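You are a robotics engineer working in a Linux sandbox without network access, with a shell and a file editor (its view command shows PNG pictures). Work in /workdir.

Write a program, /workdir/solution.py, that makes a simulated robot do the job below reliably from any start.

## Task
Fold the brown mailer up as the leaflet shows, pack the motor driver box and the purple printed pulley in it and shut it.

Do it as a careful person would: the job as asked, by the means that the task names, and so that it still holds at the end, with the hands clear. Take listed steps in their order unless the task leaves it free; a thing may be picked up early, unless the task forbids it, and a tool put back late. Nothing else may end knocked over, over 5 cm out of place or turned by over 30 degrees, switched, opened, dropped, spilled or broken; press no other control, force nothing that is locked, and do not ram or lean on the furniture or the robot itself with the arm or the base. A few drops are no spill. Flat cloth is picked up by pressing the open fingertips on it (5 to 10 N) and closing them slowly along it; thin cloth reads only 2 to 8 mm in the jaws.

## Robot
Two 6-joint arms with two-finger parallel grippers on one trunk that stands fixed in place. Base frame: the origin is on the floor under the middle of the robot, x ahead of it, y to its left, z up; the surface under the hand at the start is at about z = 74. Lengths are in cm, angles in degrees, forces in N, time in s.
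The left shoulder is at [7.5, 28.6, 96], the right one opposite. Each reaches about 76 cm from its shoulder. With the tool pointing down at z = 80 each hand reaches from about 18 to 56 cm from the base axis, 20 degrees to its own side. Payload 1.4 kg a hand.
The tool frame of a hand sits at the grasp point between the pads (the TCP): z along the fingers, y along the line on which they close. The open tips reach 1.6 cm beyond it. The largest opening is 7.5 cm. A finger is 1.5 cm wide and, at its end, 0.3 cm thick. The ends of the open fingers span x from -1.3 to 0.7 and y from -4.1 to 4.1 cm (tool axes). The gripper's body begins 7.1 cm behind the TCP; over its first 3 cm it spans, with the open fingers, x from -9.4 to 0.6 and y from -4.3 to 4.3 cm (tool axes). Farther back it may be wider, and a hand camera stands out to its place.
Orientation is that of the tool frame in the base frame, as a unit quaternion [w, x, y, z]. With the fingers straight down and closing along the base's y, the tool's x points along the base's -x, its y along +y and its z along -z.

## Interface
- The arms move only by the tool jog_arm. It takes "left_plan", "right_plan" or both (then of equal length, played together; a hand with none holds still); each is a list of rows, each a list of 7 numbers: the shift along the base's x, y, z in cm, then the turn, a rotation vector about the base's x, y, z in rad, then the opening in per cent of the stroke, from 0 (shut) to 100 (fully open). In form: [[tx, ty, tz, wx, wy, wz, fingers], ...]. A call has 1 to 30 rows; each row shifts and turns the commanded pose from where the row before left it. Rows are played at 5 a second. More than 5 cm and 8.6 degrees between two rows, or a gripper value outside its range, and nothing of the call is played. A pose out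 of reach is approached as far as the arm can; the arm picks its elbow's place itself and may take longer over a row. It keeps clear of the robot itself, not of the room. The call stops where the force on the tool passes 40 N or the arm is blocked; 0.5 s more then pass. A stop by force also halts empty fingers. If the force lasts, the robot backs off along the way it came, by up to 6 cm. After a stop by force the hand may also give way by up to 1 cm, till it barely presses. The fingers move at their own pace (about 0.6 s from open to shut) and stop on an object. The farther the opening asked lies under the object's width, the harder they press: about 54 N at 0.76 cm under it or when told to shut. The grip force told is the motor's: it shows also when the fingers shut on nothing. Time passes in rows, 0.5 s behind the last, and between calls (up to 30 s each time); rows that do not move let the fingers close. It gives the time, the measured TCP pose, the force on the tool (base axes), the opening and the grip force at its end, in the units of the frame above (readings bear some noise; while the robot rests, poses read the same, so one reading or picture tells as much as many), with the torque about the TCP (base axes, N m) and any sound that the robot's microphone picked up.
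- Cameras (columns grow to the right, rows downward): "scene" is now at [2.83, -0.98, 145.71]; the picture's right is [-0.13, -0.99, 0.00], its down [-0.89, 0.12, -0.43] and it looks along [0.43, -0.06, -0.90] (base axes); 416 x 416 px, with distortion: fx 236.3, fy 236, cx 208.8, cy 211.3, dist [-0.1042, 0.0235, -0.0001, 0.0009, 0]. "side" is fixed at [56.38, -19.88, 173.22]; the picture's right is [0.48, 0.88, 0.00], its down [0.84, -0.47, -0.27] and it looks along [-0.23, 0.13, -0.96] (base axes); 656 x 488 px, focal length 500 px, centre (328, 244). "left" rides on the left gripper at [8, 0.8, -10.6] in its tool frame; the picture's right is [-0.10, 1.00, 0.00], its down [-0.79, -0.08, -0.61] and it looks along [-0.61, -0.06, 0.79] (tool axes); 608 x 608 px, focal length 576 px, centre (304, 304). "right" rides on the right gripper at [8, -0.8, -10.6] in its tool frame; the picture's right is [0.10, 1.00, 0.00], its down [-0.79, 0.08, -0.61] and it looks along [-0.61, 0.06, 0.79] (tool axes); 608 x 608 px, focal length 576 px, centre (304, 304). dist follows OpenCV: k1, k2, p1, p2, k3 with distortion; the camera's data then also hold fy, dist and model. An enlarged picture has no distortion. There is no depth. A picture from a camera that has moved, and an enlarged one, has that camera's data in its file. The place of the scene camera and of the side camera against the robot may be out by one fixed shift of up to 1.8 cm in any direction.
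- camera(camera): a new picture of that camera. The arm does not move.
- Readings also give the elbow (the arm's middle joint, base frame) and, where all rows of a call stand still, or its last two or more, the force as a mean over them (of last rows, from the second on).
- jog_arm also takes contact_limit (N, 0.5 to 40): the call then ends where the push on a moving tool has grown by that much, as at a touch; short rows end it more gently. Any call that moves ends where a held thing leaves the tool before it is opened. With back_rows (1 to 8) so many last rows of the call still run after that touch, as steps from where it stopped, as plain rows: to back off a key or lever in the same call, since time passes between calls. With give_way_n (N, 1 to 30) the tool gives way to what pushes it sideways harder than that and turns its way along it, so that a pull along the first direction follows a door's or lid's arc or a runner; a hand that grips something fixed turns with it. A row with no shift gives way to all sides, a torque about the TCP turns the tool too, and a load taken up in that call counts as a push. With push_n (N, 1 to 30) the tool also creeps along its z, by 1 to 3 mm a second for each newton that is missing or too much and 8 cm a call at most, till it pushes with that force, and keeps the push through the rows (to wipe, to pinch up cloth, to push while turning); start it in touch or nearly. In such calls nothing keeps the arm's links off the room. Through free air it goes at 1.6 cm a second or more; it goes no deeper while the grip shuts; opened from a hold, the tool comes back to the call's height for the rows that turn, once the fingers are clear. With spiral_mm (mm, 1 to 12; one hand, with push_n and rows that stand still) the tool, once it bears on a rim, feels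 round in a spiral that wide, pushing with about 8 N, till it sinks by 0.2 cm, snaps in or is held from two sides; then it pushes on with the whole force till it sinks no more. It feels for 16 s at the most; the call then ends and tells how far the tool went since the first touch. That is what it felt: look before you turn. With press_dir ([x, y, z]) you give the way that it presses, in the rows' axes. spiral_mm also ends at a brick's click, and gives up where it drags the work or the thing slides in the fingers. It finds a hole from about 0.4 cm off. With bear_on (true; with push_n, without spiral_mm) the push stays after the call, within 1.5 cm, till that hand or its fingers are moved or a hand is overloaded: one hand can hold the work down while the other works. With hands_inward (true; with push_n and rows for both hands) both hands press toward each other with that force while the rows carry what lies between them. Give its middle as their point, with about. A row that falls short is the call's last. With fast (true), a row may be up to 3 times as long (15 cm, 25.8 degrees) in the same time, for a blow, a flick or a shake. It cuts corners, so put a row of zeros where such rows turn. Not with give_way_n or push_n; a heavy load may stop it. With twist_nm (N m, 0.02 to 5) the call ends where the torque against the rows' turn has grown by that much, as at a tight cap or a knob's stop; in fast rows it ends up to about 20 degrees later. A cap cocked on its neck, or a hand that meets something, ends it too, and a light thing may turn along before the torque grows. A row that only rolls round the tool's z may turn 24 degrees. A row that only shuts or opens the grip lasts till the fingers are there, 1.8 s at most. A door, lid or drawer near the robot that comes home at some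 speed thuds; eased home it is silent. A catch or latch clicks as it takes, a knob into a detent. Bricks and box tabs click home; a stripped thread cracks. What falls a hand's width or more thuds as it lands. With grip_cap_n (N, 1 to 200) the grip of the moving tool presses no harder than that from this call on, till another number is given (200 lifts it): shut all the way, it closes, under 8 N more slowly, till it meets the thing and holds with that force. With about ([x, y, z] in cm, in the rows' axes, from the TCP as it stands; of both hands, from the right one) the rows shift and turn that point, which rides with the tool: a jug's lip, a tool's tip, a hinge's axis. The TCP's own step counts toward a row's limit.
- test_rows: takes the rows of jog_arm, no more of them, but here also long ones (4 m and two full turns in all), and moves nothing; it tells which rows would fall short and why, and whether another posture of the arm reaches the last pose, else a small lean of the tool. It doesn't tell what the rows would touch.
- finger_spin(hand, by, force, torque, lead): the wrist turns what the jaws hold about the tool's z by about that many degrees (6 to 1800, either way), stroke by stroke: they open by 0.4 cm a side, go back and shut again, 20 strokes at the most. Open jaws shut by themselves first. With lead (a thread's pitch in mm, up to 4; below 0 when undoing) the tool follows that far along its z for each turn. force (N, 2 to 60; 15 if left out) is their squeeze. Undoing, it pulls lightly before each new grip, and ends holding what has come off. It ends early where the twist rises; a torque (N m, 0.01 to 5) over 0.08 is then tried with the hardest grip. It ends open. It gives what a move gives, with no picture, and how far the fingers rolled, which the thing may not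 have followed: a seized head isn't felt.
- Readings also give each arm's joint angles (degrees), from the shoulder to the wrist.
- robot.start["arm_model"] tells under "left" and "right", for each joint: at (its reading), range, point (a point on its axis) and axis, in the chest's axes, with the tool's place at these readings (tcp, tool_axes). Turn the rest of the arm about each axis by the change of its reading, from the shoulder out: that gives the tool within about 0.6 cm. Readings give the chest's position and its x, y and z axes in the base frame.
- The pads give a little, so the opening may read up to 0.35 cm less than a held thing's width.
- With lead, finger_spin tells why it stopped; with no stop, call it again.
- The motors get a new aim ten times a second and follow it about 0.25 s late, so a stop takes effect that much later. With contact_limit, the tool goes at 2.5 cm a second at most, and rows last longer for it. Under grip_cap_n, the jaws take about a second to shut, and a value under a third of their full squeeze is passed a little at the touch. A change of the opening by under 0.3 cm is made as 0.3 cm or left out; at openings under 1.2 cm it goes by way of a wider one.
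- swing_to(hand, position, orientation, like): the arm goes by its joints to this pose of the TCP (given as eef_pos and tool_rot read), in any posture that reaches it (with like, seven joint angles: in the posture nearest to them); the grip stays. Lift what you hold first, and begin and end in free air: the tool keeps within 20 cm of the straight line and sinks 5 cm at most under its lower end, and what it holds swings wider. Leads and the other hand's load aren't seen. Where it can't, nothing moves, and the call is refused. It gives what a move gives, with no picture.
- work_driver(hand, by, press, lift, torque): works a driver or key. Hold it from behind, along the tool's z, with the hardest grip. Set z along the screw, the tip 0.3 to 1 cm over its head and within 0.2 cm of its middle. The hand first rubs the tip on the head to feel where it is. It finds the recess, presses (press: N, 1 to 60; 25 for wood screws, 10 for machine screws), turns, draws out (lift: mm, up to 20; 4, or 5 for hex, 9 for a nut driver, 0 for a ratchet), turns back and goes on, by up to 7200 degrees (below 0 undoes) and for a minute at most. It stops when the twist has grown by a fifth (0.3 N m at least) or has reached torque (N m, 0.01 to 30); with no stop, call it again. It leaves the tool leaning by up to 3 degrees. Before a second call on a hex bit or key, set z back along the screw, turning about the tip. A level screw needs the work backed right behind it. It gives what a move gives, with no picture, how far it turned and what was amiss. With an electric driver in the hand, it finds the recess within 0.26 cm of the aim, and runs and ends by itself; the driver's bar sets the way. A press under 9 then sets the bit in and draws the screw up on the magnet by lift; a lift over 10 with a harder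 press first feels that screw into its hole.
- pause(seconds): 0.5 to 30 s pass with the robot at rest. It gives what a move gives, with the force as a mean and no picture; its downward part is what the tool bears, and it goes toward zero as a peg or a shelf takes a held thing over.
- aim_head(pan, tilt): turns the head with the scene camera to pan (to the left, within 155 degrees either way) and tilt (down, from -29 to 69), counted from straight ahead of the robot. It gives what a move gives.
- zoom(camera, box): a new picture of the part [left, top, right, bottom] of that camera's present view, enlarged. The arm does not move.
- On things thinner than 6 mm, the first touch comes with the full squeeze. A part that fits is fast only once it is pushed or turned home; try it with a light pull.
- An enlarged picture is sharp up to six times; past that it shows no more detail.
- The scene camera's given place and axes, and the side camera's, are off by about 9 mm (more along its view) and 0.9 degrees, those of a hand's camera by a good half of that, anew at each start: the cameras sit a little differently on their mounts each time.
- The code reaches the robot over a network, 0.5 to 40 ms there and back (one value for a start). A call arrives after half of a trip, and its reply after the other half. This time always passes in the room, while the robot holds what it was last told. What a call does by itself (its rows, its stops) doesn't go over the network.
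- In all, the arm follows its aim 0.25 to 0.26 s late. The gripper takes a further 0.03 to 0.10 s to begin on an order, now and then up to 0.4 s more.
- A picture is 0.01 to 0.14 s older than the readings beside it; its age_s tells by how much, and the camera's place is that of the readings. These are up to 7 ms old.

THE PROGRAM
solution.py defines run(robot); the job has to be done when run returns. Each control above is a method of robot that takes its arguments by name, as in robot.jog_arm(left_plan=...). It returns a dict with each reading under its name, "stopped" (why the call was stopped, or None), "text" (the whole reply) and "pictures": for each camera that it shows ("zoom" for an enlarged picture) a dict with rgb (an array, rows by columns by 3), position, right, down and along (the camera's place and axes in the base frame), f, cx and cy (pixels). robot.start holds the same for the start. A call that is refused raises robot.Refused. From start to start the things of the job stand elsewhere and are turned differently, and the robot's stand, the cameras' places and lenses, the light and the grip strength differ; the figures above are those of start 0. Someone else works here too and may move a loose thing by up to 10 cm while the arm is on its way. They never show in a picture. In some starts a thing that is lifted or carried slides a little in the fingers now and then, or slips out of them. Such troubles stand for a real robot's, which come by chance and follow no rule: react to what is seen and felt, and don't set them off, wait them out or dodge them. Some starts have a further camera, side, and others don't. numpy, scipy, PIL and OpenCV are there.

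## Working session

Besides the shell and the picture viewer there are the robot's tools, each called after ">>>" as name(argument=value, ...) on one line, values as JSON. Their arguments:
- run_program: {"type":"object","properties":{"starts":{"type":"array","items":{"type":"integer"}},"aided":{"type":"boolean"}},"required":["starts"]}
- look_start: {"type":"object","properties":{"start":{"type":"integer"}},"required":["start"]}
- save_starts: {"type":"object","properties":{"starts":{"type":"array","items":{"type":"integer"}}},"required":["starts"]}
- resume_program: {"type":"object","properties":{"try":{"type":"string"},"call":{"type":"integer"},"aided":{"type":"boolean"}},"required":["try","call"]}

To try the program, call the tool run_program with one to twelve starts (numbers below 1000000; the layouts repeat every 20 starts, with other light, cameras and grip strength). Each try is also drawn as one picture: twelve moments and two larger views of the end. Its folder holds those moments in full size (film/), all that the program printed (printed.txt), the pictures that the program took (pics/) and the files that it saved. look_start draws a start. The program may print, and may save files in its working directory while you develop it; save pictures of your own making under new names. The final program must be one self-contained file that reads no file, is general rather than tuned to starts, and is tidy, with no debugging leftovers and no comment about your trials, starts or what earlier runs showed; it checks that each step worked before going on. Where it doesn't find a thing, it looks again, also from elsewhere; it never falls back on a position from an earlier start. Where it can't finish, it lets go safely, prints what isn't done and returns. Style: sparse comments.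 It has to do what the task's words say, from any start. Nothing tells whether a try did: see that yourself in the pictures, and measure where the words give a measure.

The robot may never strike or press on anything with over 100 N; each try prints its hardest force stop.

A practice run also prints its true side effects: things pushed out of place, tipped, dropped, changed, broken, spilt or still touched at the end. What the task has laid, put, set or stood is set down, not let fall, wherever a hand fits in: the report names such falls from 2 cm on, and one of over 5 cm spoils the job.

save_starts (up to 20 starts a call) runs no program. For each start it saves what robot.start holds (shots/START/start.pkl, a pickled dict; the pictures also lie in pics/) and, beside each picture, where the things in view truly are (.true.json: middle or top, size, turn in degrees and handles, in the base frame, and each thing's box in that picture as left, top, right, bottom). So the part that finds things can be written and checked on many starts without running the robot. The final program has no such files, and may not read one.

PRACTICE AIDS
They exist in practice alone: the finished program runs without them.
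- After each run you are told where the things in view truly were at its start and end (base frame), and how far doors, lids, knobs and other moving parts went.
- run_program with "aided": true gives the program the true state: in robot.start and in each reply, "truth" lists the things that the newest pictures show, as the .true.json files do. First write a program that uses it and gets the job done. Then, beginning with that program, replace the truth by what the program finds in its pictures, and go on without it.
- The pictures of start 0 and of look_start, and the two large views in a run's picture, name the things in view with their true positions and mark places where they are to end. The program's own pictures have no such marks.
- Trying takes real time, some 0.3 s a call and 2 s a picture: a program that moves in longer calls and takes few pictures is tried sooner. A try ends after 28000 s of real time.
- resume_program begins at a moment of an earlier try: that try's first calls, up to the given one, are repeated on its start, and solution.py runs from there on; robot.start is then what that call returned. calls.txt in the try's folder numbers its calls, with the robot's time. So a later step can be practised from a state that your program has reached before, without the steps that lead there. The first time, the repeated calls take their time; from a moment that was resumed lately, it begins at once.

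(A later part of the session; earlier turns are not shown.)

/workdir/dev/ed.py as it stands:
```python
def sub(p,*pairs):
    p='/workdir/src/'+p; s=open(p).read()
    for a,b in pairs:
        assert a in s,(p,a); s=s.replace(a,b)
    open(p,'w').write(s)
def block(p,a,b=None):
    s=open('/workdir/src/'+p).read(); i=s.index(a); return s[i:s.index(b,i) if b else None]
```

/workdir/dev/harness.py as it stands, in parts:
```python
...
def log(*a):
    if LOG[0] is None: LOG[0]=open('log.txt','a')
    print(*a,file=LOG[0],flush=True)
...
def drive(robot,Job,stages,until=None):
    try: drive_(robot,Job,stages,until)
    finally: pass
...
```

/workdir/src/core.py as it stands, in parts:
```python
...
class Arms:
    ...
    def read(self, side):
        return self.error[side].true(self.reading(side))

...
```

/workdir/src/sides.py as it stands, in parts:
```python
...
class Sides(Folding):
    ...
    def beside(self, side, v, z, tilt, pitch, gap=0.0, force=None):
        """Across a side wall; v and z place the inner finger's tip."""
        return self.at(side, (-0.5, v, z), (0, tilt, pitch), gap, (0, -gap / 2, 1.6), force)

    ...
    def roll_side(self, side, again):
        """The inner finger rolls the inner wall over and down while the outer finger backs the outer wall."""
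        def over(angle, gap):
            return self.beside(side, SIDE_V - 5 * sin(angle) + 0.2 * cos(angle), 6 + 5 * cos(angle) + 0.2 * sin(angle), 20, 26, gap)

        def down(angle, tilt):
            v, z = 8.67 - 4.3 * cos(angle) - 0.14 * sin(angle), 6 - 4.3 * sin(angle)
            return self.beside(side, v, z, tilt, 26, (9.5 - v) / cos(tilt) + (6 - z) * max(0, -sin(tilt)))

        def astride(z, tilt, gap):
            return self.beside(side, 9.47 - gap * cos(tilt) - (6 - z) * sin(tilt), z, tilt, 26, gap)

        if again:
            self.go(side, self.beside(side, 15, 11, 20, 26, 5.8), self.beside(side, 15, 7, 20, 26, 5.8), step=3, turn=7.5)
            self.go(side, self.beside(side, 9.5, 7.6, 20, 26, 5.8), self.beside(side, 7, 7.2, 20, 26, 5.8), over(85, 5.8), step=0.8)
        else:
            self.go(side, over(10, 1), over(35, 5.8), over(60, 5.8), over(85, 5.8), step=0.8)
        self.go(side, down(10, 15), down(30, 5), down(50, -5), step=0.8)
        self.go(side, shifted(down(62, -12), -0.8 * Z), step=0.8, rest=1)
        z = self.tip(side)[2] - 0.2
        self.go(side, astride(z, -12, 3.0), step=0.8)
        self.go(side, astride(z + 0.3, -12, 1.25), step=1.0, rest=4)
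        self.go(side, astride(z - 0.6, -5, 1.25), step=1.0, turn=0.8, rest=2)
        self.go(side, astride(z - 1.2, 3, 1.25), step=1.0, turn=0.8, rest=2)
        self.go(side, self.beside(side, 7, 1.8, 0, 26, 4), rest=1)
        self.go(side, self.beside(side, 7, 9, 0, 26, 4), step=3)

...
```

View /workdir/v/a.png

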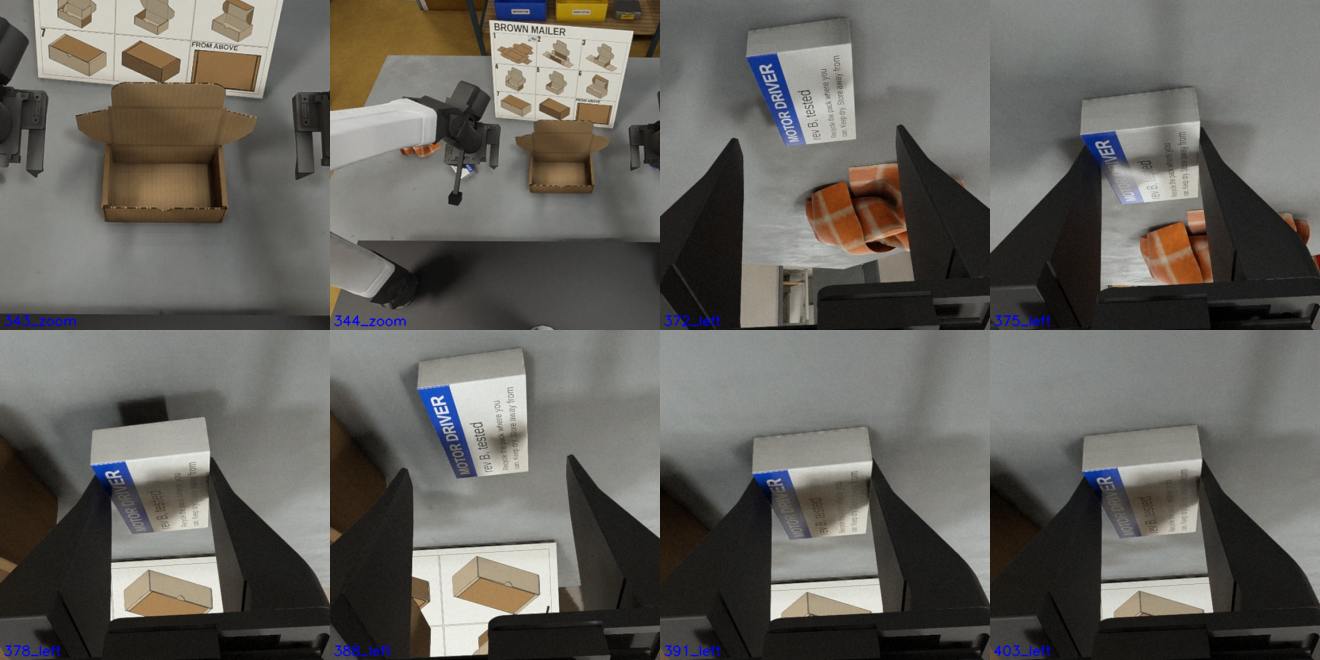

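```bash
cd /workdir; sed -n '/CK nudge1/,$p' runs/080_start3/log.txt | cut -c1-215 | sed -n '1,62p'
```

```text
CK nudge1 call 173 clock 244 real 19
174 raise_81: | l -0.5,23.8,2.7 e0.1,0.4,0.2 r0,-0,-0 F1,-0,1 w0.0 
175 steady12: M36.7,8.0,1 z1.8 t8 Router=3 Rtop=5 | r -5.4,-5.6,2.7 e0.2,0.1,0.3 r-1,-0,0 F3,1,1 w0.2 f+/front0.0@1 f+/Rfear0.1@5 f-/front*@2 f-/Rfear*@5
176 raise_83: | l -1.3,20.4,0.2 e-0.3,0.4,-0.3 r-0,0,-0 F2,2,-1 w0.0 f+/T-0.0 f+/Linner*@0 f-/T+0.2 f-/Linner*@0
177 steady12: M36.6,7.9,2 Linner=2 Louter=4 Ltop=3 Router=1 Rtop=1 | r -5.6,-5.5,1.6 e1.3,1.3,1.8 r4,-2,1 F-1,-5,8 w0.2 f+/front*@2 f+/Rfear*@5 f-/front0.1@3 f-/Rfear0.2@5
178 look raise_side d0.1 y-0 q0.94
179 raise_86: back=88 Linner=8 Louter=28 Ltop=9 | l -0.9,18.5,6.2 e-0.2,0.5,-0.5 r1,0,-0 F2,3,-2 w0.0 f+/Linner0.2@0 f-/Linner*@0
180 raise_87: back=85 Lbe=83 Lfe=86 Louter=54 | l -0.8,14.6,9.5 e-0.1,0.2,-0.2 r0,0,0 F4,2,-2 w0.0 f+/Linner*@0 f-/Linner*@1
181 raise_88: Lbe=88 Lfe=88 Louter=79 | l -0.9,10.4,10.6 e-0.2,0.5,-0.3 r0,0,0 F-3,2,-1 w0.0 f+/Linner*@0 f-/Linner*@1
182 look raise_side d0.2 y-0 q0.86
183 =raise1: M36.6,7.9,2 back=84 front=89 Lbe=88 Lfe=88 Linner=6 Louter=80 Ltop=7 Rbe=-19 
CK raise1 call 183 clock 257 real 28
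184 roll_s113: Lbe=90 Linner=13 Louter=90 Ltop=72 | l -0.4,7.3,5.9 e0.2,0.1,0.2 r-0,-0,-0 F0,1,4 w5.8 f-/Linner*@0
185 roll_s114: Linner=44 Ltop=95 | l -0.0,7.5,3.4 e0.5,-0.4,0.5 r-2,-1,-0 F-2,1,2 w3.8 f+/Lfear0.2@1 f+/Lbear0.3@1 f+/Louter*@1 f+/Ltop*@2 f-/Linner0.1@0
186 roll_s115: Linner=57 | l 0.1,8.0,2.4 e0.6,-0.5,0.5 r-2,-2,-0 F0,1,2 w3.8 f+/Lfear0.3@3 f+/Lbear0.3@1 f+/Louter*@3 f+/Ltop*@3 f-/Linner0.2@0
187 roll_s117: Linner=74 Ltop=88 | l 0.2,8.4,2.4 e0.7,-0.5,-0.0 r-2,-2,1 F2,-2,0 w2.9 f+/Lfear0.3@3 f+/Louter*@3 f+/Ltop*@3 f-/Linner0.1@0
188 roll_s118: M36.6,8.0,2 Linner=112 Ltop=67 | l 0.1,8.9,2.7 e0.7,-0.7,0.1 r-3,-2,1 F1,-1,-2 w1.4 f+/Lfear0.1@2 f+/Lbear0.2@1 f+/Louter*@2 f+/Ltop*@3 f+/Linner0.2@4 f-/Linner0.3@0
   !! 189 ['stopped in row 8 (left hand): the held thing left the tool; the commanded pose is now the measured one']
190 roll_s119: M36.8,8.0,1 Linner=109 | l 0.0,8.8,2.3 e0.9,-0.5,0.6 r-1,-2,0 F1,0,4 w1.3 f+/Lfear*@3 f+/Lbear0.1@1 f+/Louter*@2 f+/Ltop*@4 f+/Linner0.2@4 f-/Linner0.3@0
191 roll_s120: Ltop=70 | l -0.9,8.7,1.0 e-0.0,0.0,0.1 r1,-0,-0 F1,-1,1 w1.2 f+/Lfear0.1@0 f+/Louter*@3 f+/Ltop0.1@5 f-/Linner0.2@1
192 roll_s121: Linner=107 | l -1.3,9.2,1.4 e-0.4,0.2,-0.4 r0,1,-0 F0,-1,-2 w4.0 
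193 roll_s122: | l -1.2,9.1,8.5 e-0.3,0.0,-0.5 r0,1,-0 F0,0,-2 w4.0 
194 look lock_side d0.2 y0 q0.89
195 seat_s129: Lbe=83 Lfe=85 Linner=63 Louter=51 Ltop=50 | l -1.1,9.1,8.9 e-0.2,0.1,-0.1 r0,-1,-0 F-2,2,0 w3.1 
196 seat_s130: | l -1.0,9.0,6.4 e-0.0,-0.0,0.1 r0,-1,-0 F1,0,2 w3.1 f+/Linner*@-0 f-/Linner*@0
197 seat_s132: Linner=66 Ltop=53 | l -1.2,9.2,6.0 e1.3,-0.5,1.6 r-1,-4,-0 F-1,0,9 w3.1 f+/Linner*@0 f-/Lfear0.3@0 f-/Linner*@0
198 seat_s132: | l -1.2,9.2,5.9 e2.7,-1.1,2.8 r-2,-7,-0 F0,0,16 w3.1 f+/Linner*@0 f-/Lfear0.2@0 f-/Linner*@0
199 seat_s132: | l -1.6,9.2,5.7 e3.8,-1.7,3.8 r-3,-9,-1 F-0,0,25 w3.1 f+/Linner*@0 f-/Lfear*@-0 f-/Linner*@0
200 seat_s135: Linner=63 Ltop=51 | l -1.1,9.1,8.7 e-0.2,0.1,-0.3 r1,-0,-0 F-3,1,-2 w3.1 
201 roll_s110: | l -0.8,18.1,6.0 e-0.2,0.2,-0.0 r1,-0,-1 F-0,1,3 w5.6 
202 roll_s111: Lbe=85 Louter=56 Ltop=54 | l -0.7,9.6,5.7 e-0.0,2.2,0.1 r5,-0,2 F-5,8,13 w5.7 f+/Louter*@0 f+/Ltop*@0 f+/Linner0.1@1 f-/Linner0.1@0
203 roll_s114: M37.1,7.8,0 back=92 Lbe=123 Lfe=88 Linner=86 Louter=78 Ltop=32 | l -0.6,8.4,5.8 e0.5,0.2,2.8 r1,-2,-0 F-10,4,26 w4.0 f+/Louter*@0 f+/Ltop*@0 f+/Linner*@1 f-/Linner*@0
204 roll_s115: Linner=95 Ltop=23 | l -0.6,8.4,5.6 e0.5,-0.4,3.8 r1,-2,-1 F-12,2,32 w3.9 f+/Louter*@0 f+/Ltop*@0 f+/Linner*@0 f-/Linner*@0
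205 roll_s117: Lbe=89 Linner=72 Ltop=51 | l -0.6,8.6,6.2 e0.5,0.1,0.4 r1,-2,-1 F1,-1,-0 w2.9 f+/Louter0.3@0 f+/Ltop*@0 f+/Linner*@0 f-/Linner0.1@0
206 roll_s118: Louter=84 Ltop=60 | l -0.5,9.1,6.3 e0.5,-0.2,0.4 r0,-2,-0 F1,-3,3 w1.2 f+/Louter0.1@0 f+/Ltop*@0 f+/Linner0.2@0 f-/Linner*@0
207 roll_s119: | l -0.6,9.2,6.2 e0.5,-0.2,1.3 r1,-2,-1 F-2,-1,9 w1.3 f+/Louter*@0 f+/Ltop*@0 f+/Linner0.3@0 f-/Linner*@-0
208 roll_s120: Linner=75 | l -0.6,9.1,6.0 e0.5,-0.0,1.8 r1,-2,-1 F-5,2,18 w1.2 f+/Louter*@0 f+/Ltop*@0 f-/Linner*@0
209 roll_s121: M37.2,7.8,0 back=88 Linner=94 Louter=88 | l -0.7,8.5,2.0 e0.5,-0.9,0.2 r-1,-1,-1 F1,-1,0 w4.0 f-/Linner0.1@0
210 roll_s122: M37.1,7.9,0 Lbe=85 Lfe=85 Linner=63 Louter=51 Ltop=51 | l -1.5,9.1,8.5 e-0.4,-0.1,-0.4 r-0,1,-1 F3,-3,-2 w4.0 
211 look lock_side d0.2 y1 q0.80 Ltop80/51 Linner99/63
212 roll_s110: | l -1.1,17.9,6.0 e-0.3,0.0,-0.0 r1,-0,-1 F-0,0,1 w5.8 
213 roll_s111: Linner=66 Louter=55 Ltop=53 | l -0.8,9.6,5.7 e-0.1,2.2,0.1 r5,-1,2 F-7,9,11 w5.8 f+/Louter*@0 f+/Ltop*@0 f+/Linner*@1 f-/Linner0.3@0
214 roll_s114: M37.8,6.9,-4 Lbe=88 Lfe=136 Linner=98 Louter=76 Ltop=18 | l -0.6,8.5,5.9 e1.3,-0.4,3.0 r-1,-3,-1 F-8,6,24 w4.5 f+/Louter*@0 f+/Ltop*@0 f+/Linner*@0 f-/Linner*@0
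215 roll_s115: M37.9,6.9,-4 Linner=79 Louter=74 Ltop=38 | l -0.6,8.5,5.9 e1.4,-0.9,4.1 r-1,-5,-1 F-12,1,29 w3.8 f+/Louter0.3@0 f+/Ltop*@0 f+/Linner*@0 f-/Linner*@0
216 roll_s117: M37.8,7.4,-2 Lfe=126 Linner=73 Louter=70 Ltop=43 | l -0.5,8.1,6.5 e1.1,-0.5,0.4 r-1,-3,-0 F-0,1,1 w3.2 f+/Linner0.2@0 f-/Linner*@0
217 roll_s118: M37.7,7.5,-1 Lbe=86 Lfe=86 Louter=62 Ltop=46 | l -0.6,8.3,6.5 e0.9,-1.0,0.3 r-2,-2,-0 F2,-2,1 w1.3 f+/Linner0.2@0 f-/Linner*@0
218 roll_s119: | l -0.6,8.4,6.2 e0.8,-1.0,1.0 r-1,-3,-1 F-1,-1,8 w1.3 f+/Linner*@0 f-/Linner*@0
219 roll_s120: Linner=69 Ltop=49 | l -0.6,8.4,6.2 e0.8,-0.9,1.6 r-1,-3,-1 F-4,-0,13 w1.3 f+/Linner*@0 f-/Linner*@0
220 roll_s121: M38.3,7.4,-2 front=87 Linner=67 Ltop=52 | l -0.7,7.3,5.8 e1.4,-2.2,4.0 r-4,-4,-2 F-13,0,32 w4.0 f+/Linner*@0
221 roll_s122: M38.1,7.6,-1 Lbe=84 Lfe=84 Linner=63 Louter=50 Ltop=46 | l -2.3,9.3,8.6 e-0.4,-0.1,-0.4 r0,1,-0 F-1,-0,-2 w4.0 
222 look lock_side d0.1 y-0 q0.84 Ltop80/46 Linner99/63
FAIL lock110 lock_side148 Failed("the left side wall's tabs did not lock")
222 error: 
```

```bash
cd /workdir; for d in runs/076_start0 runs/076_start5 runs/080_start14 runs/080_start18; do echo $d; grep -hE 'roll_s|seat_s|click|held thing|=raise[12]' $d/log.txt | sed -E 's/^[0-9]+ (roll_s|seat_s)([0-9]+): ?(M\S+ )?/\2 /; s/[LR](be|fe)=\S+ //g; s/\| [lr] [^,]*,([^ ]*) e\S+ r\S+ F(\S+) (w\S+).*/(\1 \3)/; s/ *!! [0-9]+ .*held thing.*/SNAP/; s/ *!! [0-9]+ .*heard: ?([a-z, ]*).*/<\1>/; s/[LR](inner|outer|top)=/\1/g; s/^[0-9]+ =raise.*(back=[0-9]+) (front=[0-9]+).*/\n== \1 \2/; s/inner/i/g; s/outer/o/g; s/top/t/g' | tr '\n' ';' | sed 's/;==/\n==/g' | cut -c1-900; echo; done
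```

```text
runs/076_start0
168 =raise1: M36.7,-6.7,0 back=86? front=88 lid=8 i6 o80 t7 ;86 back=83 i12 o90 t67 (-7.6,6.2 w5.8);87 i44 t90 (-7.4,3.6 w4.0);88 i59 t93 (-8.0,2.4 w3.9);90 i66 (-8.4,2.5 w3.1);91 i111 t68 (-9.0,2.8 w1.4);SNAP;<click, click>;92 back=86 i100 t80 (-9.0,2.1 w1.2);93 (-8.8,0.9 w1.2);94 (-9.4,1.4 w4.0);95 lid=6 (-9.4,8.6 w4.0);102 z0.4 t3 back=90 o3 (-13.6,10.7 w3.4);103 (-13.9,9.8 w3.3);105 back=88 o1 (-13.9,9.0 w3.3);105 back=85 (-13.7,8.3 w3.4);106 back=90 (-13.9,9.7 w3.4);225 =raise2: M36.3,-4.2,9 back=87? front=89? i6 o78 t7 lid=2? i100 Rwing=-3 o90 t81 ;86 i12 o90 t75 (7.5,5.8 w5.8);87 i36 t99 (7.4,3.7 w3.7);88 i49 (7.8,2.9 w3.7);90 i59 (8.3,3.0 w2.9);SNAP;91 i108 t72 (8.9,3.4 w1.3);SNAP;<click, click>;92 i101 t80 (8.9,2.8 w1.1);93 (8.8,1.3 w1.1);94 (9.4,1.7 w4.0);95 (9.5,8.6 w4.0);102 (8.9,9.1 w3.1);103 (8.8,6.5 w3.1);105 (9.1,6.0 w3.1);105 (9.1,5.9 w3.1);106 (9.0,8.7 w3.1);

runs/076_start5

== back=84 front=88;86 i13 o90 t67 (7.2,6.3 w5.8);87 i42 t94 (7.6,3.7 w3.8);88 i57 (8.1,2.5 w3.7);90 i65 (8.5,2.7 w3.0);SNAP;91 z0.3 t2 i118 t61 (9.0,3.4 w1.1);92 i106 t74 (9.0,1.9 w1.2);93 i103 t76 (9.0,0.8 w1.2);94 (9.8,1.2 w4.0);95 (9.7,8.4 w4.0);102 (9.1,8.7 w3.1);103 (9.0,6.3 w3.1);105 i100 t79 (9.1,6.1 w3.1);<click, click>;105 back=88 (9.1,6.0 w3.1);106 (9.1,8.5 w3.1);225 =raise2: M37.2,7.5,0 back=88? front=88 i100 o90 t80 i6 o80 t6 ;86 i12 o90 t76 (-7.2,5.9 w5.8);87 i33 t100 (-7.4,3.7 w4.0);88 i51 (-8.0,3.7 w2.9);FAIL roll216 roll_side88 Failed('an arm was stped: out of reach');

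runs/080_start14

== back=86 front=90;113 i12 o90 t74 (7.2,5.8 w5.8);114 i38 t99 (7.4,3.4 w4.0);115 i57 (8.1,2.3 w3.7);117 i77 t87 (8.4,2.3 w3.0);118 i112 t68 (9.1,2.5 w1.4);SNAP;119 i103 t78 (9.0,1.9 w1.3);120 i100 (8.9,0.5 w1.3);121 (9.4,1.3 w4.0);122 (9.3,8.6 w4.0);129 (9.1,8.8 w3.1);130 (9.1,6.3 w3.1);<click, click>;132 t81 (9.0,6.0 w3.1);135 (9.1,8.6 w3.1);249 =raise2: M38.0,6.0,0 back=88? front=89 i100 o90 t81 lid=2? i6 o81 t7 ;113 i13 o90 t70 (-7.1,6.1 w5.8);114 i33 t100 (-7.4,3.8 w4.0);115 i49 (-8.0,3.3 w3.6);117 i60 (-8.3,3.1 w2.9);SNAP;118 z0.2 t1 i109 t71 (-8.8,3.6 w1.3);<click, click>;119 i100 t80 (-8.9,2.9 w1.2);120 (-8.8,1.7 w1.1);121 (-9.0,2.0 w4.0);122 (-9.1,8.7 w4.0);SNAP;

runs/080_start18

== back=84 front=88;113 i12 o90 t74 (-7.0,5.8 w5.8);114 i40 t93 (-7.4,3.7 w4.0);115 i57 t96 (-8.1,2.8 w3.6);117 i63 (-8.3,2.9 w3.0);118 i111 t69 (-9.0,3.1 w1.4);SNAP;119 i108 (-8.9,2.9 w1.3);SNAP;120 (-8.7,1.4 w1.2);121 (-9.0,1.6 w4.0);122 (-8.9,8.7 w4.0);129 (-8.8,8.9 w3.1);130 (-8.7,6.4 w3.1);132 i106 (-8.7,6.1 w3.1);132 (-8.7,6.0 w3.1);132 t71 (-8.9,5.7 w3.1);135 (-8.8,8.5 w3.1);110 (-17.2,6.1 w5.6);111 (-6.9,5.4 w5.6);114 i80 o87 t67 (-7.8,3.1 w3.9);115 i87 t71 (-8.1,2.0 w3.9);117 i93 o90 t74 (-8.6,2.1 w2.9);118 i114 t66 (-9.1,2.2 w1.4);SNAP;119 i107 t73 (-8.9,1.9 w1.1);120 i103 t76 (-8.6,0.5 w1.4);121 (-9.2,1.5 w4.0);122 (-9.0,8.7 w4.0);129 (-8.8,9.1 w3.1);130 (-8.7,6.4 w3.1);132 i99 t80 (-8.8,6.0 w3.1);<click, click>;132 back=88 (-8.8,5.9 w3.1);135 (-8.8,8.8 w3.1);271 =raise2: M38.3,-4.4,1 back=89? front=89 i6 o78 t7 i100 o90 t81 ;113 i12 o90 t74 (7.6,5.9 w5.8);114 i32 t100 (7.3,3.
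```

```bash
cd /workdir; cat solution.py; cat dev/ed.py; cat src/lid.py; grep -h 'change' runs/080_start14/log.txt | cut -c1-120 | head -4
```

```text
import sys; sys.path[:0]=['/workdir/dev']
import harness, exp
def run(robot): harness.drive(robot, exp.Job, exp.STAGES)
def sub(p,*pairs):
    p='/workdir/src/'+p; s=open(p).read()
    for a,b in pairs:
        assert a in s,(p,a); s=s.replace(a,b)
    open(p,'w').write(s)
def block(p,a,b=None):
    s=open('/workdir/src/'+p).read(); i=s.index(a); return s[i:s.index(b,i) if b else None]
from pack import *

UPRIGHT = rot(Y, 90)
CLOSING_X, LID = 34.5, TUCK_U - LID_U
TUCK_WAY = [(9, 42, 7), (16, 48, 7), (23, 53, 7), (30, 57, 7), (36, 62, 7), (40, 70, 7), (43, 80, 7), (45, 90, 6.5), (46, 99, 5.6), (47, 106, 4.7),
            (49, 109, 4.2), (53, 110, 4.2), (57, 110, 4.2), (61, 110, 4.2), (65, 110, 4.2)]


def tuck_point(lid, tuck, radius):
    """The u and z of a point on the tuck flap's outer face."""
    along_lid, along_tuck = (vec(-sin(angle), cos(angle)) for angle in (lid, lid + tuck))
    return vec(WALL_U, HEIGHT + THICK / 2) + LID * along_lid + radius * along_tuck + THICK / 2 * vec(along_tuck[1], -along_tuck[0])


class Closing(Packing):
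    def hold_front(self, side):
        """Takes the box by its front wall and slides it to where both hands reach its lid."""
        def pose(z, gap=0.0, force=0):
            return self.at(side, (-WALL_U, 4.5, z), (-90, 0, 28), gap, force=(0, 0, -force))

        for _ in range(3):
            self.approach(side, lambda: pose(8, 3), 8)
            self.go(side, pose(7, 3), pose(3.3, 3), step=2)
            self.go(side, pose(3.3), rest=5, grip_cap_n=40)
            if self.pinches_card(side):
                break
            self.leave_front(side)
        else:
            raise Failed("the front wall could not be gripped")
        self.card = Card(CLOSING_X, 0, 0, self.card.angles)
        self.go(side, pose(3.3), pose(3.3, force=3), step=1.0, turn=3)
        self.look()

    def leave_front(self, side):
        here = self.arms.read(side)
        self.go(side, here._replace(gap=0.0))
        self.go(side, here._replace(gap=2.5), rest=2, grip_cap_n=200)
        self.go(side, shifted(here._replace(gap=2.5), 8 * Z), self.at(side, (-3, 21, 12), (-90, 0, 35), 2.5), step=3)

    def crease_wing(self, side):
        wing = "wing", side

        def pose(angle, gap=0.0, out=0.0):
            return self.card.bent((wing, angle)).pose(wing, side, (15.8, 10.8 + out, 0), UPRIGHT @ tool(-90, 0, 45), gap)

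        start = self.card.angles[wing]
        self.go(side, pose(start, 4, 6), step=3, turn=7.5)
        self.go(side, pose(start, 4), step=2)
        self.go(side, pose(start), rest=4)
        self.go(side, *(pose(angle) for angle in (25, 50, 75, 100) if angle > start))
        self.go(side, pose(75), pose(52))
        self.go(side, pose(52, 3), rest=2)
        self.go(side, pose(52, 3, 5), step=2.5)
        self.look((wing, 49))

    def squeeze_wing(self, side, gap):
        """The near finger carries the wing round, and presses it toward the far finger behind the lid."""
        def pose(angle, gap, out=0.0):
            at = (LID_U + 5.5, WING_V + (3.6 + out) * cos(angle) + 0.14 * sin(angle), (3.6 + out) * sin(angle) - 0.14 * cos(angle))
            return self.card.pose("lid", side, at, UPRIGHT @ tool(-90, 0, 62), gap, (-0.6, -gap / 2, 1.6))

        self.go(side, pose(15, 6, 4), step=3, turn=7.5)
        self.go(side, pose(30, 6), pose(60, 6), pose(90, 6), pose(115, 5, 0.4), pose(135, 3.6, 1))
        self.go(side, pose(150, 2.6, 1.3), pose(165, gap, 1.3), step=0.5, rest=3)
        self.go(side, pose(135, 4), pose(100, 6), pose(60, 6), pose(30, 6, 3), step=2)
        self.look((("wing", side), 88))

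    def bend_wing(self, side):
        wing = "wing", side
        self.hold_front(-side)
        for gap in (1.3, 1.3, 1.0, 0.8):
            if self.card.angles[wing] < 32:
                self.crease_wing(side)
            if self.card.angles[wing] >= 32:
                self.squeeze_wing(side, gap)
            if self.card.angles[wing] > 78:
                return self.leave_front(-side)
        raise Failed(f"the lid's {NAME[side]} wing would not stay bent")

    def on_tuck(self, side, lid, tuck, gap=0.0, out=0.0, push=0.0, pull=0.0):
        card = self.card.bent(("lid", lid), ("tuck", tuck))
        pose = card.pose("tuck", side, (TUCK_U + 1.8, 3.5 + out, 0), UPRIGHT @ tool(-90, 0, 28), gap)
        return pushing(side, pose, card.frame("lid").R @ vec(-push, 0, pull))

    def back_stop(self, side):
        """The flat of a finger behind the back wall keeps the box from sliding away."""
        def pose(u, v, z):
            return self.card.place.pose(side, (WALL_U + u, v, z), tool(-90, 0, 49) @ rot(X, 18), 3.6, (0, -2.1, 1.6))

        self.approach(side, lambda: pose(1.5, 13, 4), 7)
        self.go(side, pose(1.5, -1, 3), step=2.5)
        self.go(side, pose(-0.5, -1, 3), step=0.7, rest=1)
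        self.look()

    def crease_tuck(self, side):
        lid = self.card.angles["lid"]
        self.travel(side, self.on_tuck(side, lid, 0, 4, 11))
        self.go(side, self.on_tuck(side, lid, 0, 4), step=2)
        self.go(side, self.on_tuck(side, lid, 0), rest=4)
        self.go(side, *(self.on_tuck(side, 2, tuck, push=3, pull=-min(2, tuck / 10)) for tuck in (5, 25, 50, 78)))
        self.go(side, self.on_tuck(side, 2, 60, push=2, pull=-1), self.on_tuck(side, 2, 38))
        self.go(side, self.on_tuck(side, 2, 38, 6), rest=2)
        self.go(side, self.on_tuck(side, 2, 38, 6, 9), step=2.5)
        self.look(("tuck", 37))

    def bend_tuck(self, side):
        for _ in range(3):
            self.crease_tuck(side)
            if self.card.angles["tuck"] > 22:
                return
        raise Failed("the tuck flap would not stay bent")

    def astride_lid(self, side, near, gap, tilt, force=(0, 0)):
        """The near fingertip at this u and z, the far one over the lid."""
        return self.at(side, (near[0], 0, near[1]), (-90, tilt, 35), gap, (0.6, -gap / 2, 1.6), (force[0], 0, force[1]))

    def fold_tuck(self, side):
        """One fingertip folds the tuck flap, the other joins it on the lid, and both lead the flap into the box."""
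        rest = vec(self.card.angles["lid"], self.card.angles["tuck"])
        start = self.astride_lid(side, tuck_point(*rest, 4.4), 7, -16)
        self.travel(side, shifted(start, 2.5 * Z), 18)
        self.go(side, start)
        stop, beyond = self.tip(-side)[0], np.zeros(2)
        for lid, tuck, gap in TUCK_WAY:
            if tuck < min(rest[1] + 3, 100):
                continue
            lid = max(lid, rest[0] + 5)
            near = tuck_point(lid, tuck, np.interp(tuck, (50, 70), (4.3, 3.8)))
            levers = near - tuck_point(0, 0, -LID), near - tuck_point(lid, tuck, 0)
            moments = 17 * np.clip(((lid, tuck) - rest) / np.maximum(rest, 18), 0, 1)
            force = np.linalg.solve([(-z, u) for u, z in levers], moments)
            aim = near + vec(self.tip(-side)[0] - stop, 0) + beyond
            self.go(side, self.astride_lid(side, aim, gap, min(-16, 32 - lid), force), step=0.8)
            miss = near + vec(self.tip(-side)[0] - stop, 0) + 0.05 * force - self.tip(side, (0.6, -gap / 2, 1.6))[::2]
            beyond = np.clip(beyond + 0.5 * miss, -2, 2)
        self.card = self.card.changed(self.card.place.R[:, 0] * (self.tip(-side)[0] - stop))

    def press_home(self, side):
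        """The far fingertip takes the lid over and shuts it while the near one lets the tuck flap go."""
        def pose(u, z, gap, tilt, down, ahead=0.0):
            return self.at(side, (u, 0, z), (-90, tilt, 35), gap, (0.6, gap / 2, 1.6), (ahead, 0, -down))

        self.go(side, pose(-0.6, 8.5, 4.1, -33, 5, 2), pose(-0.6, 8.3, 4.1, -33, 6.5, 1.5), step=0.5, rest=1)
        self.go(side, pose(-0.6, 8.3, 5.3, -18, 6), pose(-0.7, 7.6, 7, -5, 5), step=0.8)
        self.go(side, pose(-1.2, 6.2, 7, -5, 5), pose(-1.2, 6.2, 7, -5, 9), step=0.8, rest=2)
        self.go(side, pose(-1.2, 6.4, 7, -5, 0), pose(-1.2, 12, 7, -5, 0))
        self.go(side, self.at(side, (-4, 20, 13), (-90, 0, 35), 7), step=4)

    def is_shut(self):
        return self.look(("lid", 90), ("tuck", 88))[0] > 80

    def shut(self, side):
        for _ in range(4):
            self.fold_tuck(side)
            self.press_home(side)
            if self.is_shut():
                return
        raise Failed("the lid would not stay shut")

    def leave_back(self, side):
        here = self.arms.aim[side]
        away = self.card.place.R @ vec(2, 0, 0)
        self.go(side, shifted(here, away), shifted(here, away + self.card.place.R @ vec(0, 14 * side, 2)), step=3)
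        self.travel(side, self.at(side, (0, 22, 12), (-45, 0, 20), here.gap))
211 change153: | l -0.7,9.2,9.0 e-0.2,0.2,-0.0 r1,-0,-0 F-0,1,2 w4.0 
212 change154: back=88 | l -0.7,9.2,3.1 e-0.2,0.1,-0.0 r1,0,0 F-0,0,2 w4.0 f-/front0.3@5
213 change155: M37.2,4.9,1 | l -0.7,8.8,3.2 e-0.2,-0.1,-0.0 r0,-0,0 F0,0,0 w0.9 f+/Lfear0.1@2 f+/Louter*@2 f+/Ltop*@3 f-
214 change161: | r -5.6,-5.7,1.3 e0.1,-0.0,0.0 r-0,-0,-0 F-0,-1,-0 w0.2 f+/front*@3 f+/Rfear*@6 f-/front0.1@3 f-/Rfear0.
```

```bash
cd /workdir/dev; python3 - <<'E'
from ed import *
sub('sides.py',("""        self.go(side, astride(z - 0.6, -5, 1.25), step=1.0, turn=0.8, rest=2)
        self.go(side, astride(z - 1.2, 3, 1.25), step=1.0, turn=0.8, rest=2)
""","""        self.go(side, astride(z - 0.2, -4, 1.25), step=1.0, turn=1.2, rest=1)
        self.go(side, astride(z - 0.4, -1, 0.9), step=1.0, turn=1.2, rest=2)
        self.go(side, astride(0.8, 0, 0.9), step=0.3, rest=1)
"""))
E
cat > ../solution.py <<'E'
import sys; sys.path[:0]=['/workdir/dev']
import harness, exp
def run(robot): harness.drive(robot, exp.Job, exp.STAGES, open('/workdir/dev/until').read().strip())
E
echo lock1 > until
cat > roll.sh <<'E'
#!/bin/bash
for d in "$@"; do echo $d; grep -hE 'roll_s|seat_s|knead|click|held thing|=raise[12]|FAIL' /workdir/runs/$d/log.txt | sed -E 's/^[0-9]+ (roll_|seat_|knead)[s_]([0-9]+): ?(M\S+ )?/\1\2 /; s/roll_//; s/[LR](be|fe)=\S+ //g; s/\| [lr] [^,]*,([^ ]*) e\S+ r\S+ F(\S+) (w\S+).*/(\1 \3)/; s/ *!! [0-9]+ .*held thing.*/SNAP/; s/ *!! [0-9]+ .*heard: ?([a-z, ]*).*/<\1>/; s/[LR](inner|outer|top)=/\1/g; s/^[0-9]+ =raise.*(back=[0-9]+)\?? (front=[0-9]+).*/== \1 \2/; s/inner/i/g; s/outer/o/g; s/top/t/g' | tr '\n' ';' | sed 's/;==/\n==/g' | cut -c1-${W:-1100}; echo; done
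E
chmod +x roll.sh; grep -h 'CK raise[12]' ../runs/080_start{18,14}/log.txt
```

```text
CK raise1 call 195 clock 276 real 26
CK raise2 call 271 clock 395 real 24
CK raise1 call 193 clock 274 real 25
CK raise2 call 249 clock 357 real 25
```

>>> resume_program(try="080_start3", call=183, aided=true)

```text
start 3: the program ran to its end; ended at 283 s after 18 calls; force stops 0; side effects: post box front is still touched; picture: runs/081_start3/film.png
truly, at the start (base frame, cm): brown mailer middle [30.6, 7.0, 74.1], turned -103.0 degrees; motor driver box middle [47.5, 45.5, 74.9], turned 92.0 degrees; brown mailer inside top [31.0, 6.9, 74.3], turned -103.0 degrees; purple printed pulley middle [45.7, -17.6, 74.8], turned 167.0 degrees; teal t-shirt middle [56.9, -37.0, 77.5], its own corners (two of the hem, then the upper outer ends) [[48.8, -36.6, 74.2], [56.4, -34.7, 74.1], [58.5, -46.9, 74.1], [50.8, -29.7, 74.3]], the middle of its top edge [66.1, -42.3, 74.2], 17% lying open; brown mailer left inner wall middle [34.9, 25.3, 74.1], turned to 0.0 degrees (shut 90.0, open 0.0); brown mailer left front ear middle [25.2, 20.0, 74.1], turned to -0.0 degrees (shut 90.0, open 0.0); brown mailer left wall top middle [34.2, 22.2, 74.1], turned to 0.0 degrees (shut 90.0, open 0.0); napkin middle [54.6, 58.8, 76.2], its own corners [[44.9, 60.8, 75.0], [49.1, 50.5, 74.1], [51.6, 51.9, 74.1], [65.3, 68.3, 74.1]], 23% lying open; brown mailer right inner wall middle [26.2, -11.3, 74.1], turned to 0.0 degrees (shut 90.0, open 0.0); brown mailer left outer wall middle [33.4, 19.0, 74.1], turned to -0.0 degrees (shut 90.0, open 0.0); brown mailer right wall top middle [27.0, -8.1, 74.1], turned to 0.0 degrees (shut 90.0, open 0.0); brown mailer right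 lid wing middle [44.3, -6.9, 74.1], turned to 0.0 degrees (shut 90.0, open 0.0); brown mailer right back ear middle [36.0, -5.9, 74.1], turned to 0.0 degrees (shut 90.0, open 0.0)
truly, at the end (base frame, cm): brown mailer middle [36.7, 8.1, 74.1], turned -89.0 degrees; motor driver box middle [47.5, 45.5, 74.9], turned 92.0 degrees; brown mailer inside top [37.1, 8.1, 74.3], turned -89.0 degrees; purple printed pulley middle [45.7, -17.6, 74.8], turned 167.0 degrees; brown mailer left wall top middle [36.5, 17.1, 80.1], turned to 80.4 degrees (shut 90.0, open 0.0); brown mailer right front ear middle [31.4, -3.4, 77.0], turned to 1.3 degrees (shut 90.0, open 0.0); brown mailer front wall middle [31.2, 8.0, 77.1], turned to 88.2 degrees (shut 90.0, open 0.0); brown mailer left lid wing middle [42.2, 18.5, 85.3], turned to 0.7 degrees (shut 90.0, open 0.0); brown mailer left inner wall middle [36.5, 16.7, 77.3], turned to 98.8 degrees (shut 90.0, open 0.0); brown mailer left outer wall middle [36.5, 17.4, 77.1], turned to 89.6 degrees (shut 90.0, open 0.0); brown mailer left front ear middle [33.4, 17.0, 77.0], turned to 89.5 degrees (shut 90.0, open 0.0); brown mailer right outer wall middle [36.9, -4.2, 74.2], turned to 0.8 degrees (shut 90.0, open 0.0); brown mailer left back ear middle [39.6, 17.2, 77.0], turned to 89.5 degrees (shut 90.0, open 0.0); brown mailer right wall top middle [36.9, -7.5, 74.2], turned to 1.3 degrees (shut 90.0, open 0.0); brown mailer lid middle [42.4, 8.2, 85.3], turned to 1.1 degrees (shut 90.0, open 0.0); brown mailer right back ear middle [43.1, -3.0, 76.9], turned to -18.8 degrees (shut 90.0, open 0.0)
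truly, parts that move: brown mailer left inner wall turns from 90 (shut) to 0 (open) degrees: 0 at the start, 0 to 112 on the way, 98.8 at the end; brown mailer left front ear turns from 90 (shut) to 0 (open) degrees: -0 at the start, -0 to 161.7 on the way, 89.5 at the end; brown mailer left wall top turns from 90 (shut) to 0 (open) degrees: 0 at the start, 0 to 96.6 on the way, 80.4 at the end; brown mailer right inner wall turns from 90 (shut) to 0 (open) degrees: 0 at the start, 0 to 1.3 on the way, 0.2 at the end; brown mailer left outer wall turns from 90 (shut) to 0 (open) degrees: -0 at the start, -0.2 to 90.4 on the way, 89.6 at the end; brown mailer right wall top turns from 90 (shut) to 0 (open) degrees: 0 at the start, -0.2 to 4.7 on the way, 1.3 at the end; brown mailer right lid wing turns from 90 (shut) to 0 (open) degrees: 0 at the start, 0 to 0.1 on the way, 0.1 at the end; brown mailer right back ear turns from 90 (shut) to 0 (open) degrees: 0 at the start, -60.1 to 0.1 on the way, -18.8 at the end
```

```bash
cd /workdir/dev; ./roll.sh 081_start3
```

```text
081_start3
113 back=84 front=89 i12 o90 t72 (7.4,5.9 w5.8);114 i44 t95 (7.5,3.4 w3.8);115 i57 (7.9,2.3 w3.8);117 i74 t88 (8.5,2.5 w2.9);118 i112 t68 (9.0,2.6 w1.4);SNAP;119 i105 t74 (8.9,2.3 w1.2);120 i108 t72 (8.8,2.2 w0.8);121 (8.8,2.2 w0.8);122 (9.0,1.9 w4.1);123 (9.2,8.8 w4.1);seat_130 i106 (9.1,8.9 w3.1);seat_131 (9.0,6.4 w3.1);<click, click>;seat_133 i99 t80 (9.1,6.0 w3.1);seat_136 (9.1,8.8 w3.1);
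```

```bash
cd /workdir/dev; python3 - <<'E'
from ed import *
sub('sides.py',(block('sides.py',"        self.go(side, astride(z - 0.2, -4","        self.go(side, self.beside(side, 7, 1.8"),
"""        self.go(side, astride(z - 0.2, -4, 1.25), step=1.0, turn=1.2, rest=1)
        self.go(side, astride(2.6, -4, 1.6), rest=1)
        self.go(side, astride(2.4, -4, 1.2)._replace(gap=0.0), rest=6, grip_cap_n=5)
        self.go(side, astride(0.7, -3, 1.2)._replace(gap=0.0), step=0.3, rest=1)
"""),
("self.go(side, self.beside(side, 7, 1.8, 0, 26, 4), rest=1)","self.go(side, self.beside(side, 7, 1.5, 0, 26, 4), rest=1, grip_cap_n=200)"),
(block('sides.py',"            self.go(side, self.beside(side, 15, 11, 20","        else:\n            self.go(side, over(10"),
"""            self.go(side, under(18, 9, 45), under(17, 2.5, 45), step=3, turn=7.5)
            self.go(side, under(13, 2.8, 45), under(11.3, 3.5, 45), under(9.9, 4.2, 35), over(85, 5.8), step=0.8)
"""),
("""        if again:
""","""        def under(v, z, tilt):
            return self.beside(side, v - OPEN * cos(tilt), z + OPEN * sin(tilt), tilt, 26, OPEN)

        if again:
"""))
E
cat > /tmp/g.sh <<'E'
E
echo ok
```

```text
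ok
```

>>> resume_program(try="080_start3", call=183, aided=true)

```text
start 3: the program ran to its end; ended at 286 s after 20 calls; force stops 0; side effects: post box front is still touched; picture: runs/082_start3/film.png
truly, at the start (base frame, cm): brown mailer middle [30.6, 7.0, 74.1], turned -103.0 degrees; motor driver box middle [47.5, 45.5, 74.9], turned 92.0 degrees; brown mailer inside top [31.0, 6.9, 74.3], turned -103.0 degrees; purple printed pulley middle [45.7, -17.6, 74.8], turned 167.0 degrees; teal t-shirt middle [56.9, -37.0, 77.5], its own corners (two of the hem, then the upper outer ends) [[48.8, -36.6, 74.2], [56.4, -34.7, 74.1], [58.5, -46.9, 74.1], [50.8, -29.7, 74.3]], the middle of its top edge [66.1, -42.3, 74.2], 17% lying open; brown mailer left inner wall middle [34.9, 25.3, 74.1], turned to 0.0 degrees (shut 90.0, open 0.0); brown mailer left front ear middle [25.2, 20.0, 74.1], turned to -0.0 degrees (shut 90.0, open 0.0); brown mailer left wall top middle [34.2, 22.2, 74.1], turned to 0.0 degrees (shut 90.0, open 0.0); napkin middle [54.6, 58.8, 76.2], its own corners [[44.9, 60.8, 75.0], [49.1, 50.5, 74.1], [51.6, 51.9, 74.1], [65.3, 68.3, 74.1]], 23% lying open; brown mailer right inner wall middle [26.2, -11.3, 74.1], turned to 0.0 degrees (shut 90.0, open 0.0); brown mailer left outer wall middle [33.4, 19.0, 74.1], turned to -0.0 degrees (shut 90.0, open 0.0); brown mailer right wall top middle [27.0, -8.1, 74.1], turned to 0.0 degrees (shut 90.0, open 0.0); brown mailer right lid wing middle [44.3, -6.9, 74.1], turned to 0.0 degrees (shut 90.0, open 0.0); brown mailer right back ear middle [36.0, -5.9, 74.1], turned to 0.0 degrees (shut 90.0, open 0.0)
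truly, at the end (base frame, cm): brown mailer middle [36.8, 8.0, 74.1], turned -89.0 degrees; motor driver box middle [47.5, 45.5, 74.9], turned 92.0 degrees; brown mailer inside top [37.2, 8.0, 74.3], turned -89.0 degrees; purple printed pulley middle [45.7, -17.6, 74.8], turned 167.0 degrees; brown mailer left wall top middle [36.7, 17.0, 80.1], turned to 80.4 degrees (shut 90.0, open 0.0); brown mailer right front ear middle [31.6, -3.4, 77.0], turned to 1.3 degrees (shut 90.0, open 0.0); brown mailer front wall middle [31.3, 7.9, 77.1], turned to 88.0 degrees (shut 90.0, open 0.0); brown mailer left lid wing middle [42.3, 18.5, 85.3], turned to 0.7 degrees (shut 90.0, open 0.0); brown mailer left inner wall middle [36.7, 16.7, 77.3], turned to 98.8 degrees (shut 90.0, open 0.0); brown mailer left outer wall middle [36.7, 17.4, 77.1], turned to 89.6 degrees (shut 90.0, open 0.0); brown mailer left front ear middle [33.6, 17.0, 77.0], turned to 89.5 degrees (shut 90.0, open 0.0); brown mailer right outer wall middle [37.1, -4.3, 74.2], turned to 0.8 degrees (shut 90.0, open 0.0); brown mailer left back ear middle [39.8, 17.1, 77.0], turned to 89.5 degrees (shut 90.0, open 0.0); brown mailer right wall top middle [37.1, -7.6, 74.2], turned to 1.3 degrees (shut 90.0, open 0.0); brown mailer lid middle [42.5, 8.1, 85.3], turned to 1.1 degrees (shut 90.0, open 0.0); brown mailer right back ear middle [43.3, -3.1, 76.9], turned to -18.8 degrees (shut 90.0, open 0.0)
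truly, parts that move: brown mailer left inner wall turns from 90 (shut) to 0 (open) degrees: 0 at the start, 0 to 112.3 on the way, 98.8 at the end; brown mailer left front ear turns from 90 (shut) to 0 (open) degrees: -0 at the start, -0 to 90.8 on the way, 89.5 at the end; brown mailer left wall top turns from 90 (shut) to 0 (open) degrees: 0 at the start, 0 to 96.6 on the way, 80.4 at the end; brown mailer right inner wall turns from 90 (shut) to 0 (open) degrees: 0 at the start, 0 to 0 on the way, 0 at the end; brown mailer left outer wall turns from 90 (shut) to 0 (open) degrees: -0 at the start, -0 to 90.4 on the way, 89.6 at the end; brown mailer right wall top turns from 90 (shut) to 0 (open) degrees: 0 at the start, 0 to 1.3 on the way, 1.3 at the end; brown mailer right lid wing turns from 90 (shut) to 0 (open) degrees: 0 at the start, 0 to 0 on the way, 0 at the end; brown mailer right back ear turns from 90 (shut) to 0 (open) degrees: 0 at the start, -18.8 to 0 on the way, -18.8 at the end
```

```bash
cd /workdir/dev; ./roll.sh 082_start3
```

```text
082_start3
116 back=84 front=89 i12 o90 t72 (7.4,5.9 w5.8);117 i44 t95 (7.5,3.4 w3.8);118 i57 (7.9,2.3 w3.8);120 i74 t88 (8.5,2.5 w2.9);121 i112 t68 (9.0,2.6 w1.4);SNAP;122 i108 (8.8,2.4 w1.3);123 (8.9,2.4 w1.6);124 i111 (8.9,2.4 w1.1);125 i104 t77 (8.9,1.8 w1.0);126 (9.3,1.2 w4.0);127 (9.3,8.9 w4.0);seat_134 (9.2,8.9 w3.1);seat_135 (9.1,6.3 w3.1);seat_137 i99 t80 (9.2,6.0 w3.1);<click, click>;seat_137 back=88 (9.2,5.9 w3.1);seat_140 (9.2,8.8 w3.1);
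```

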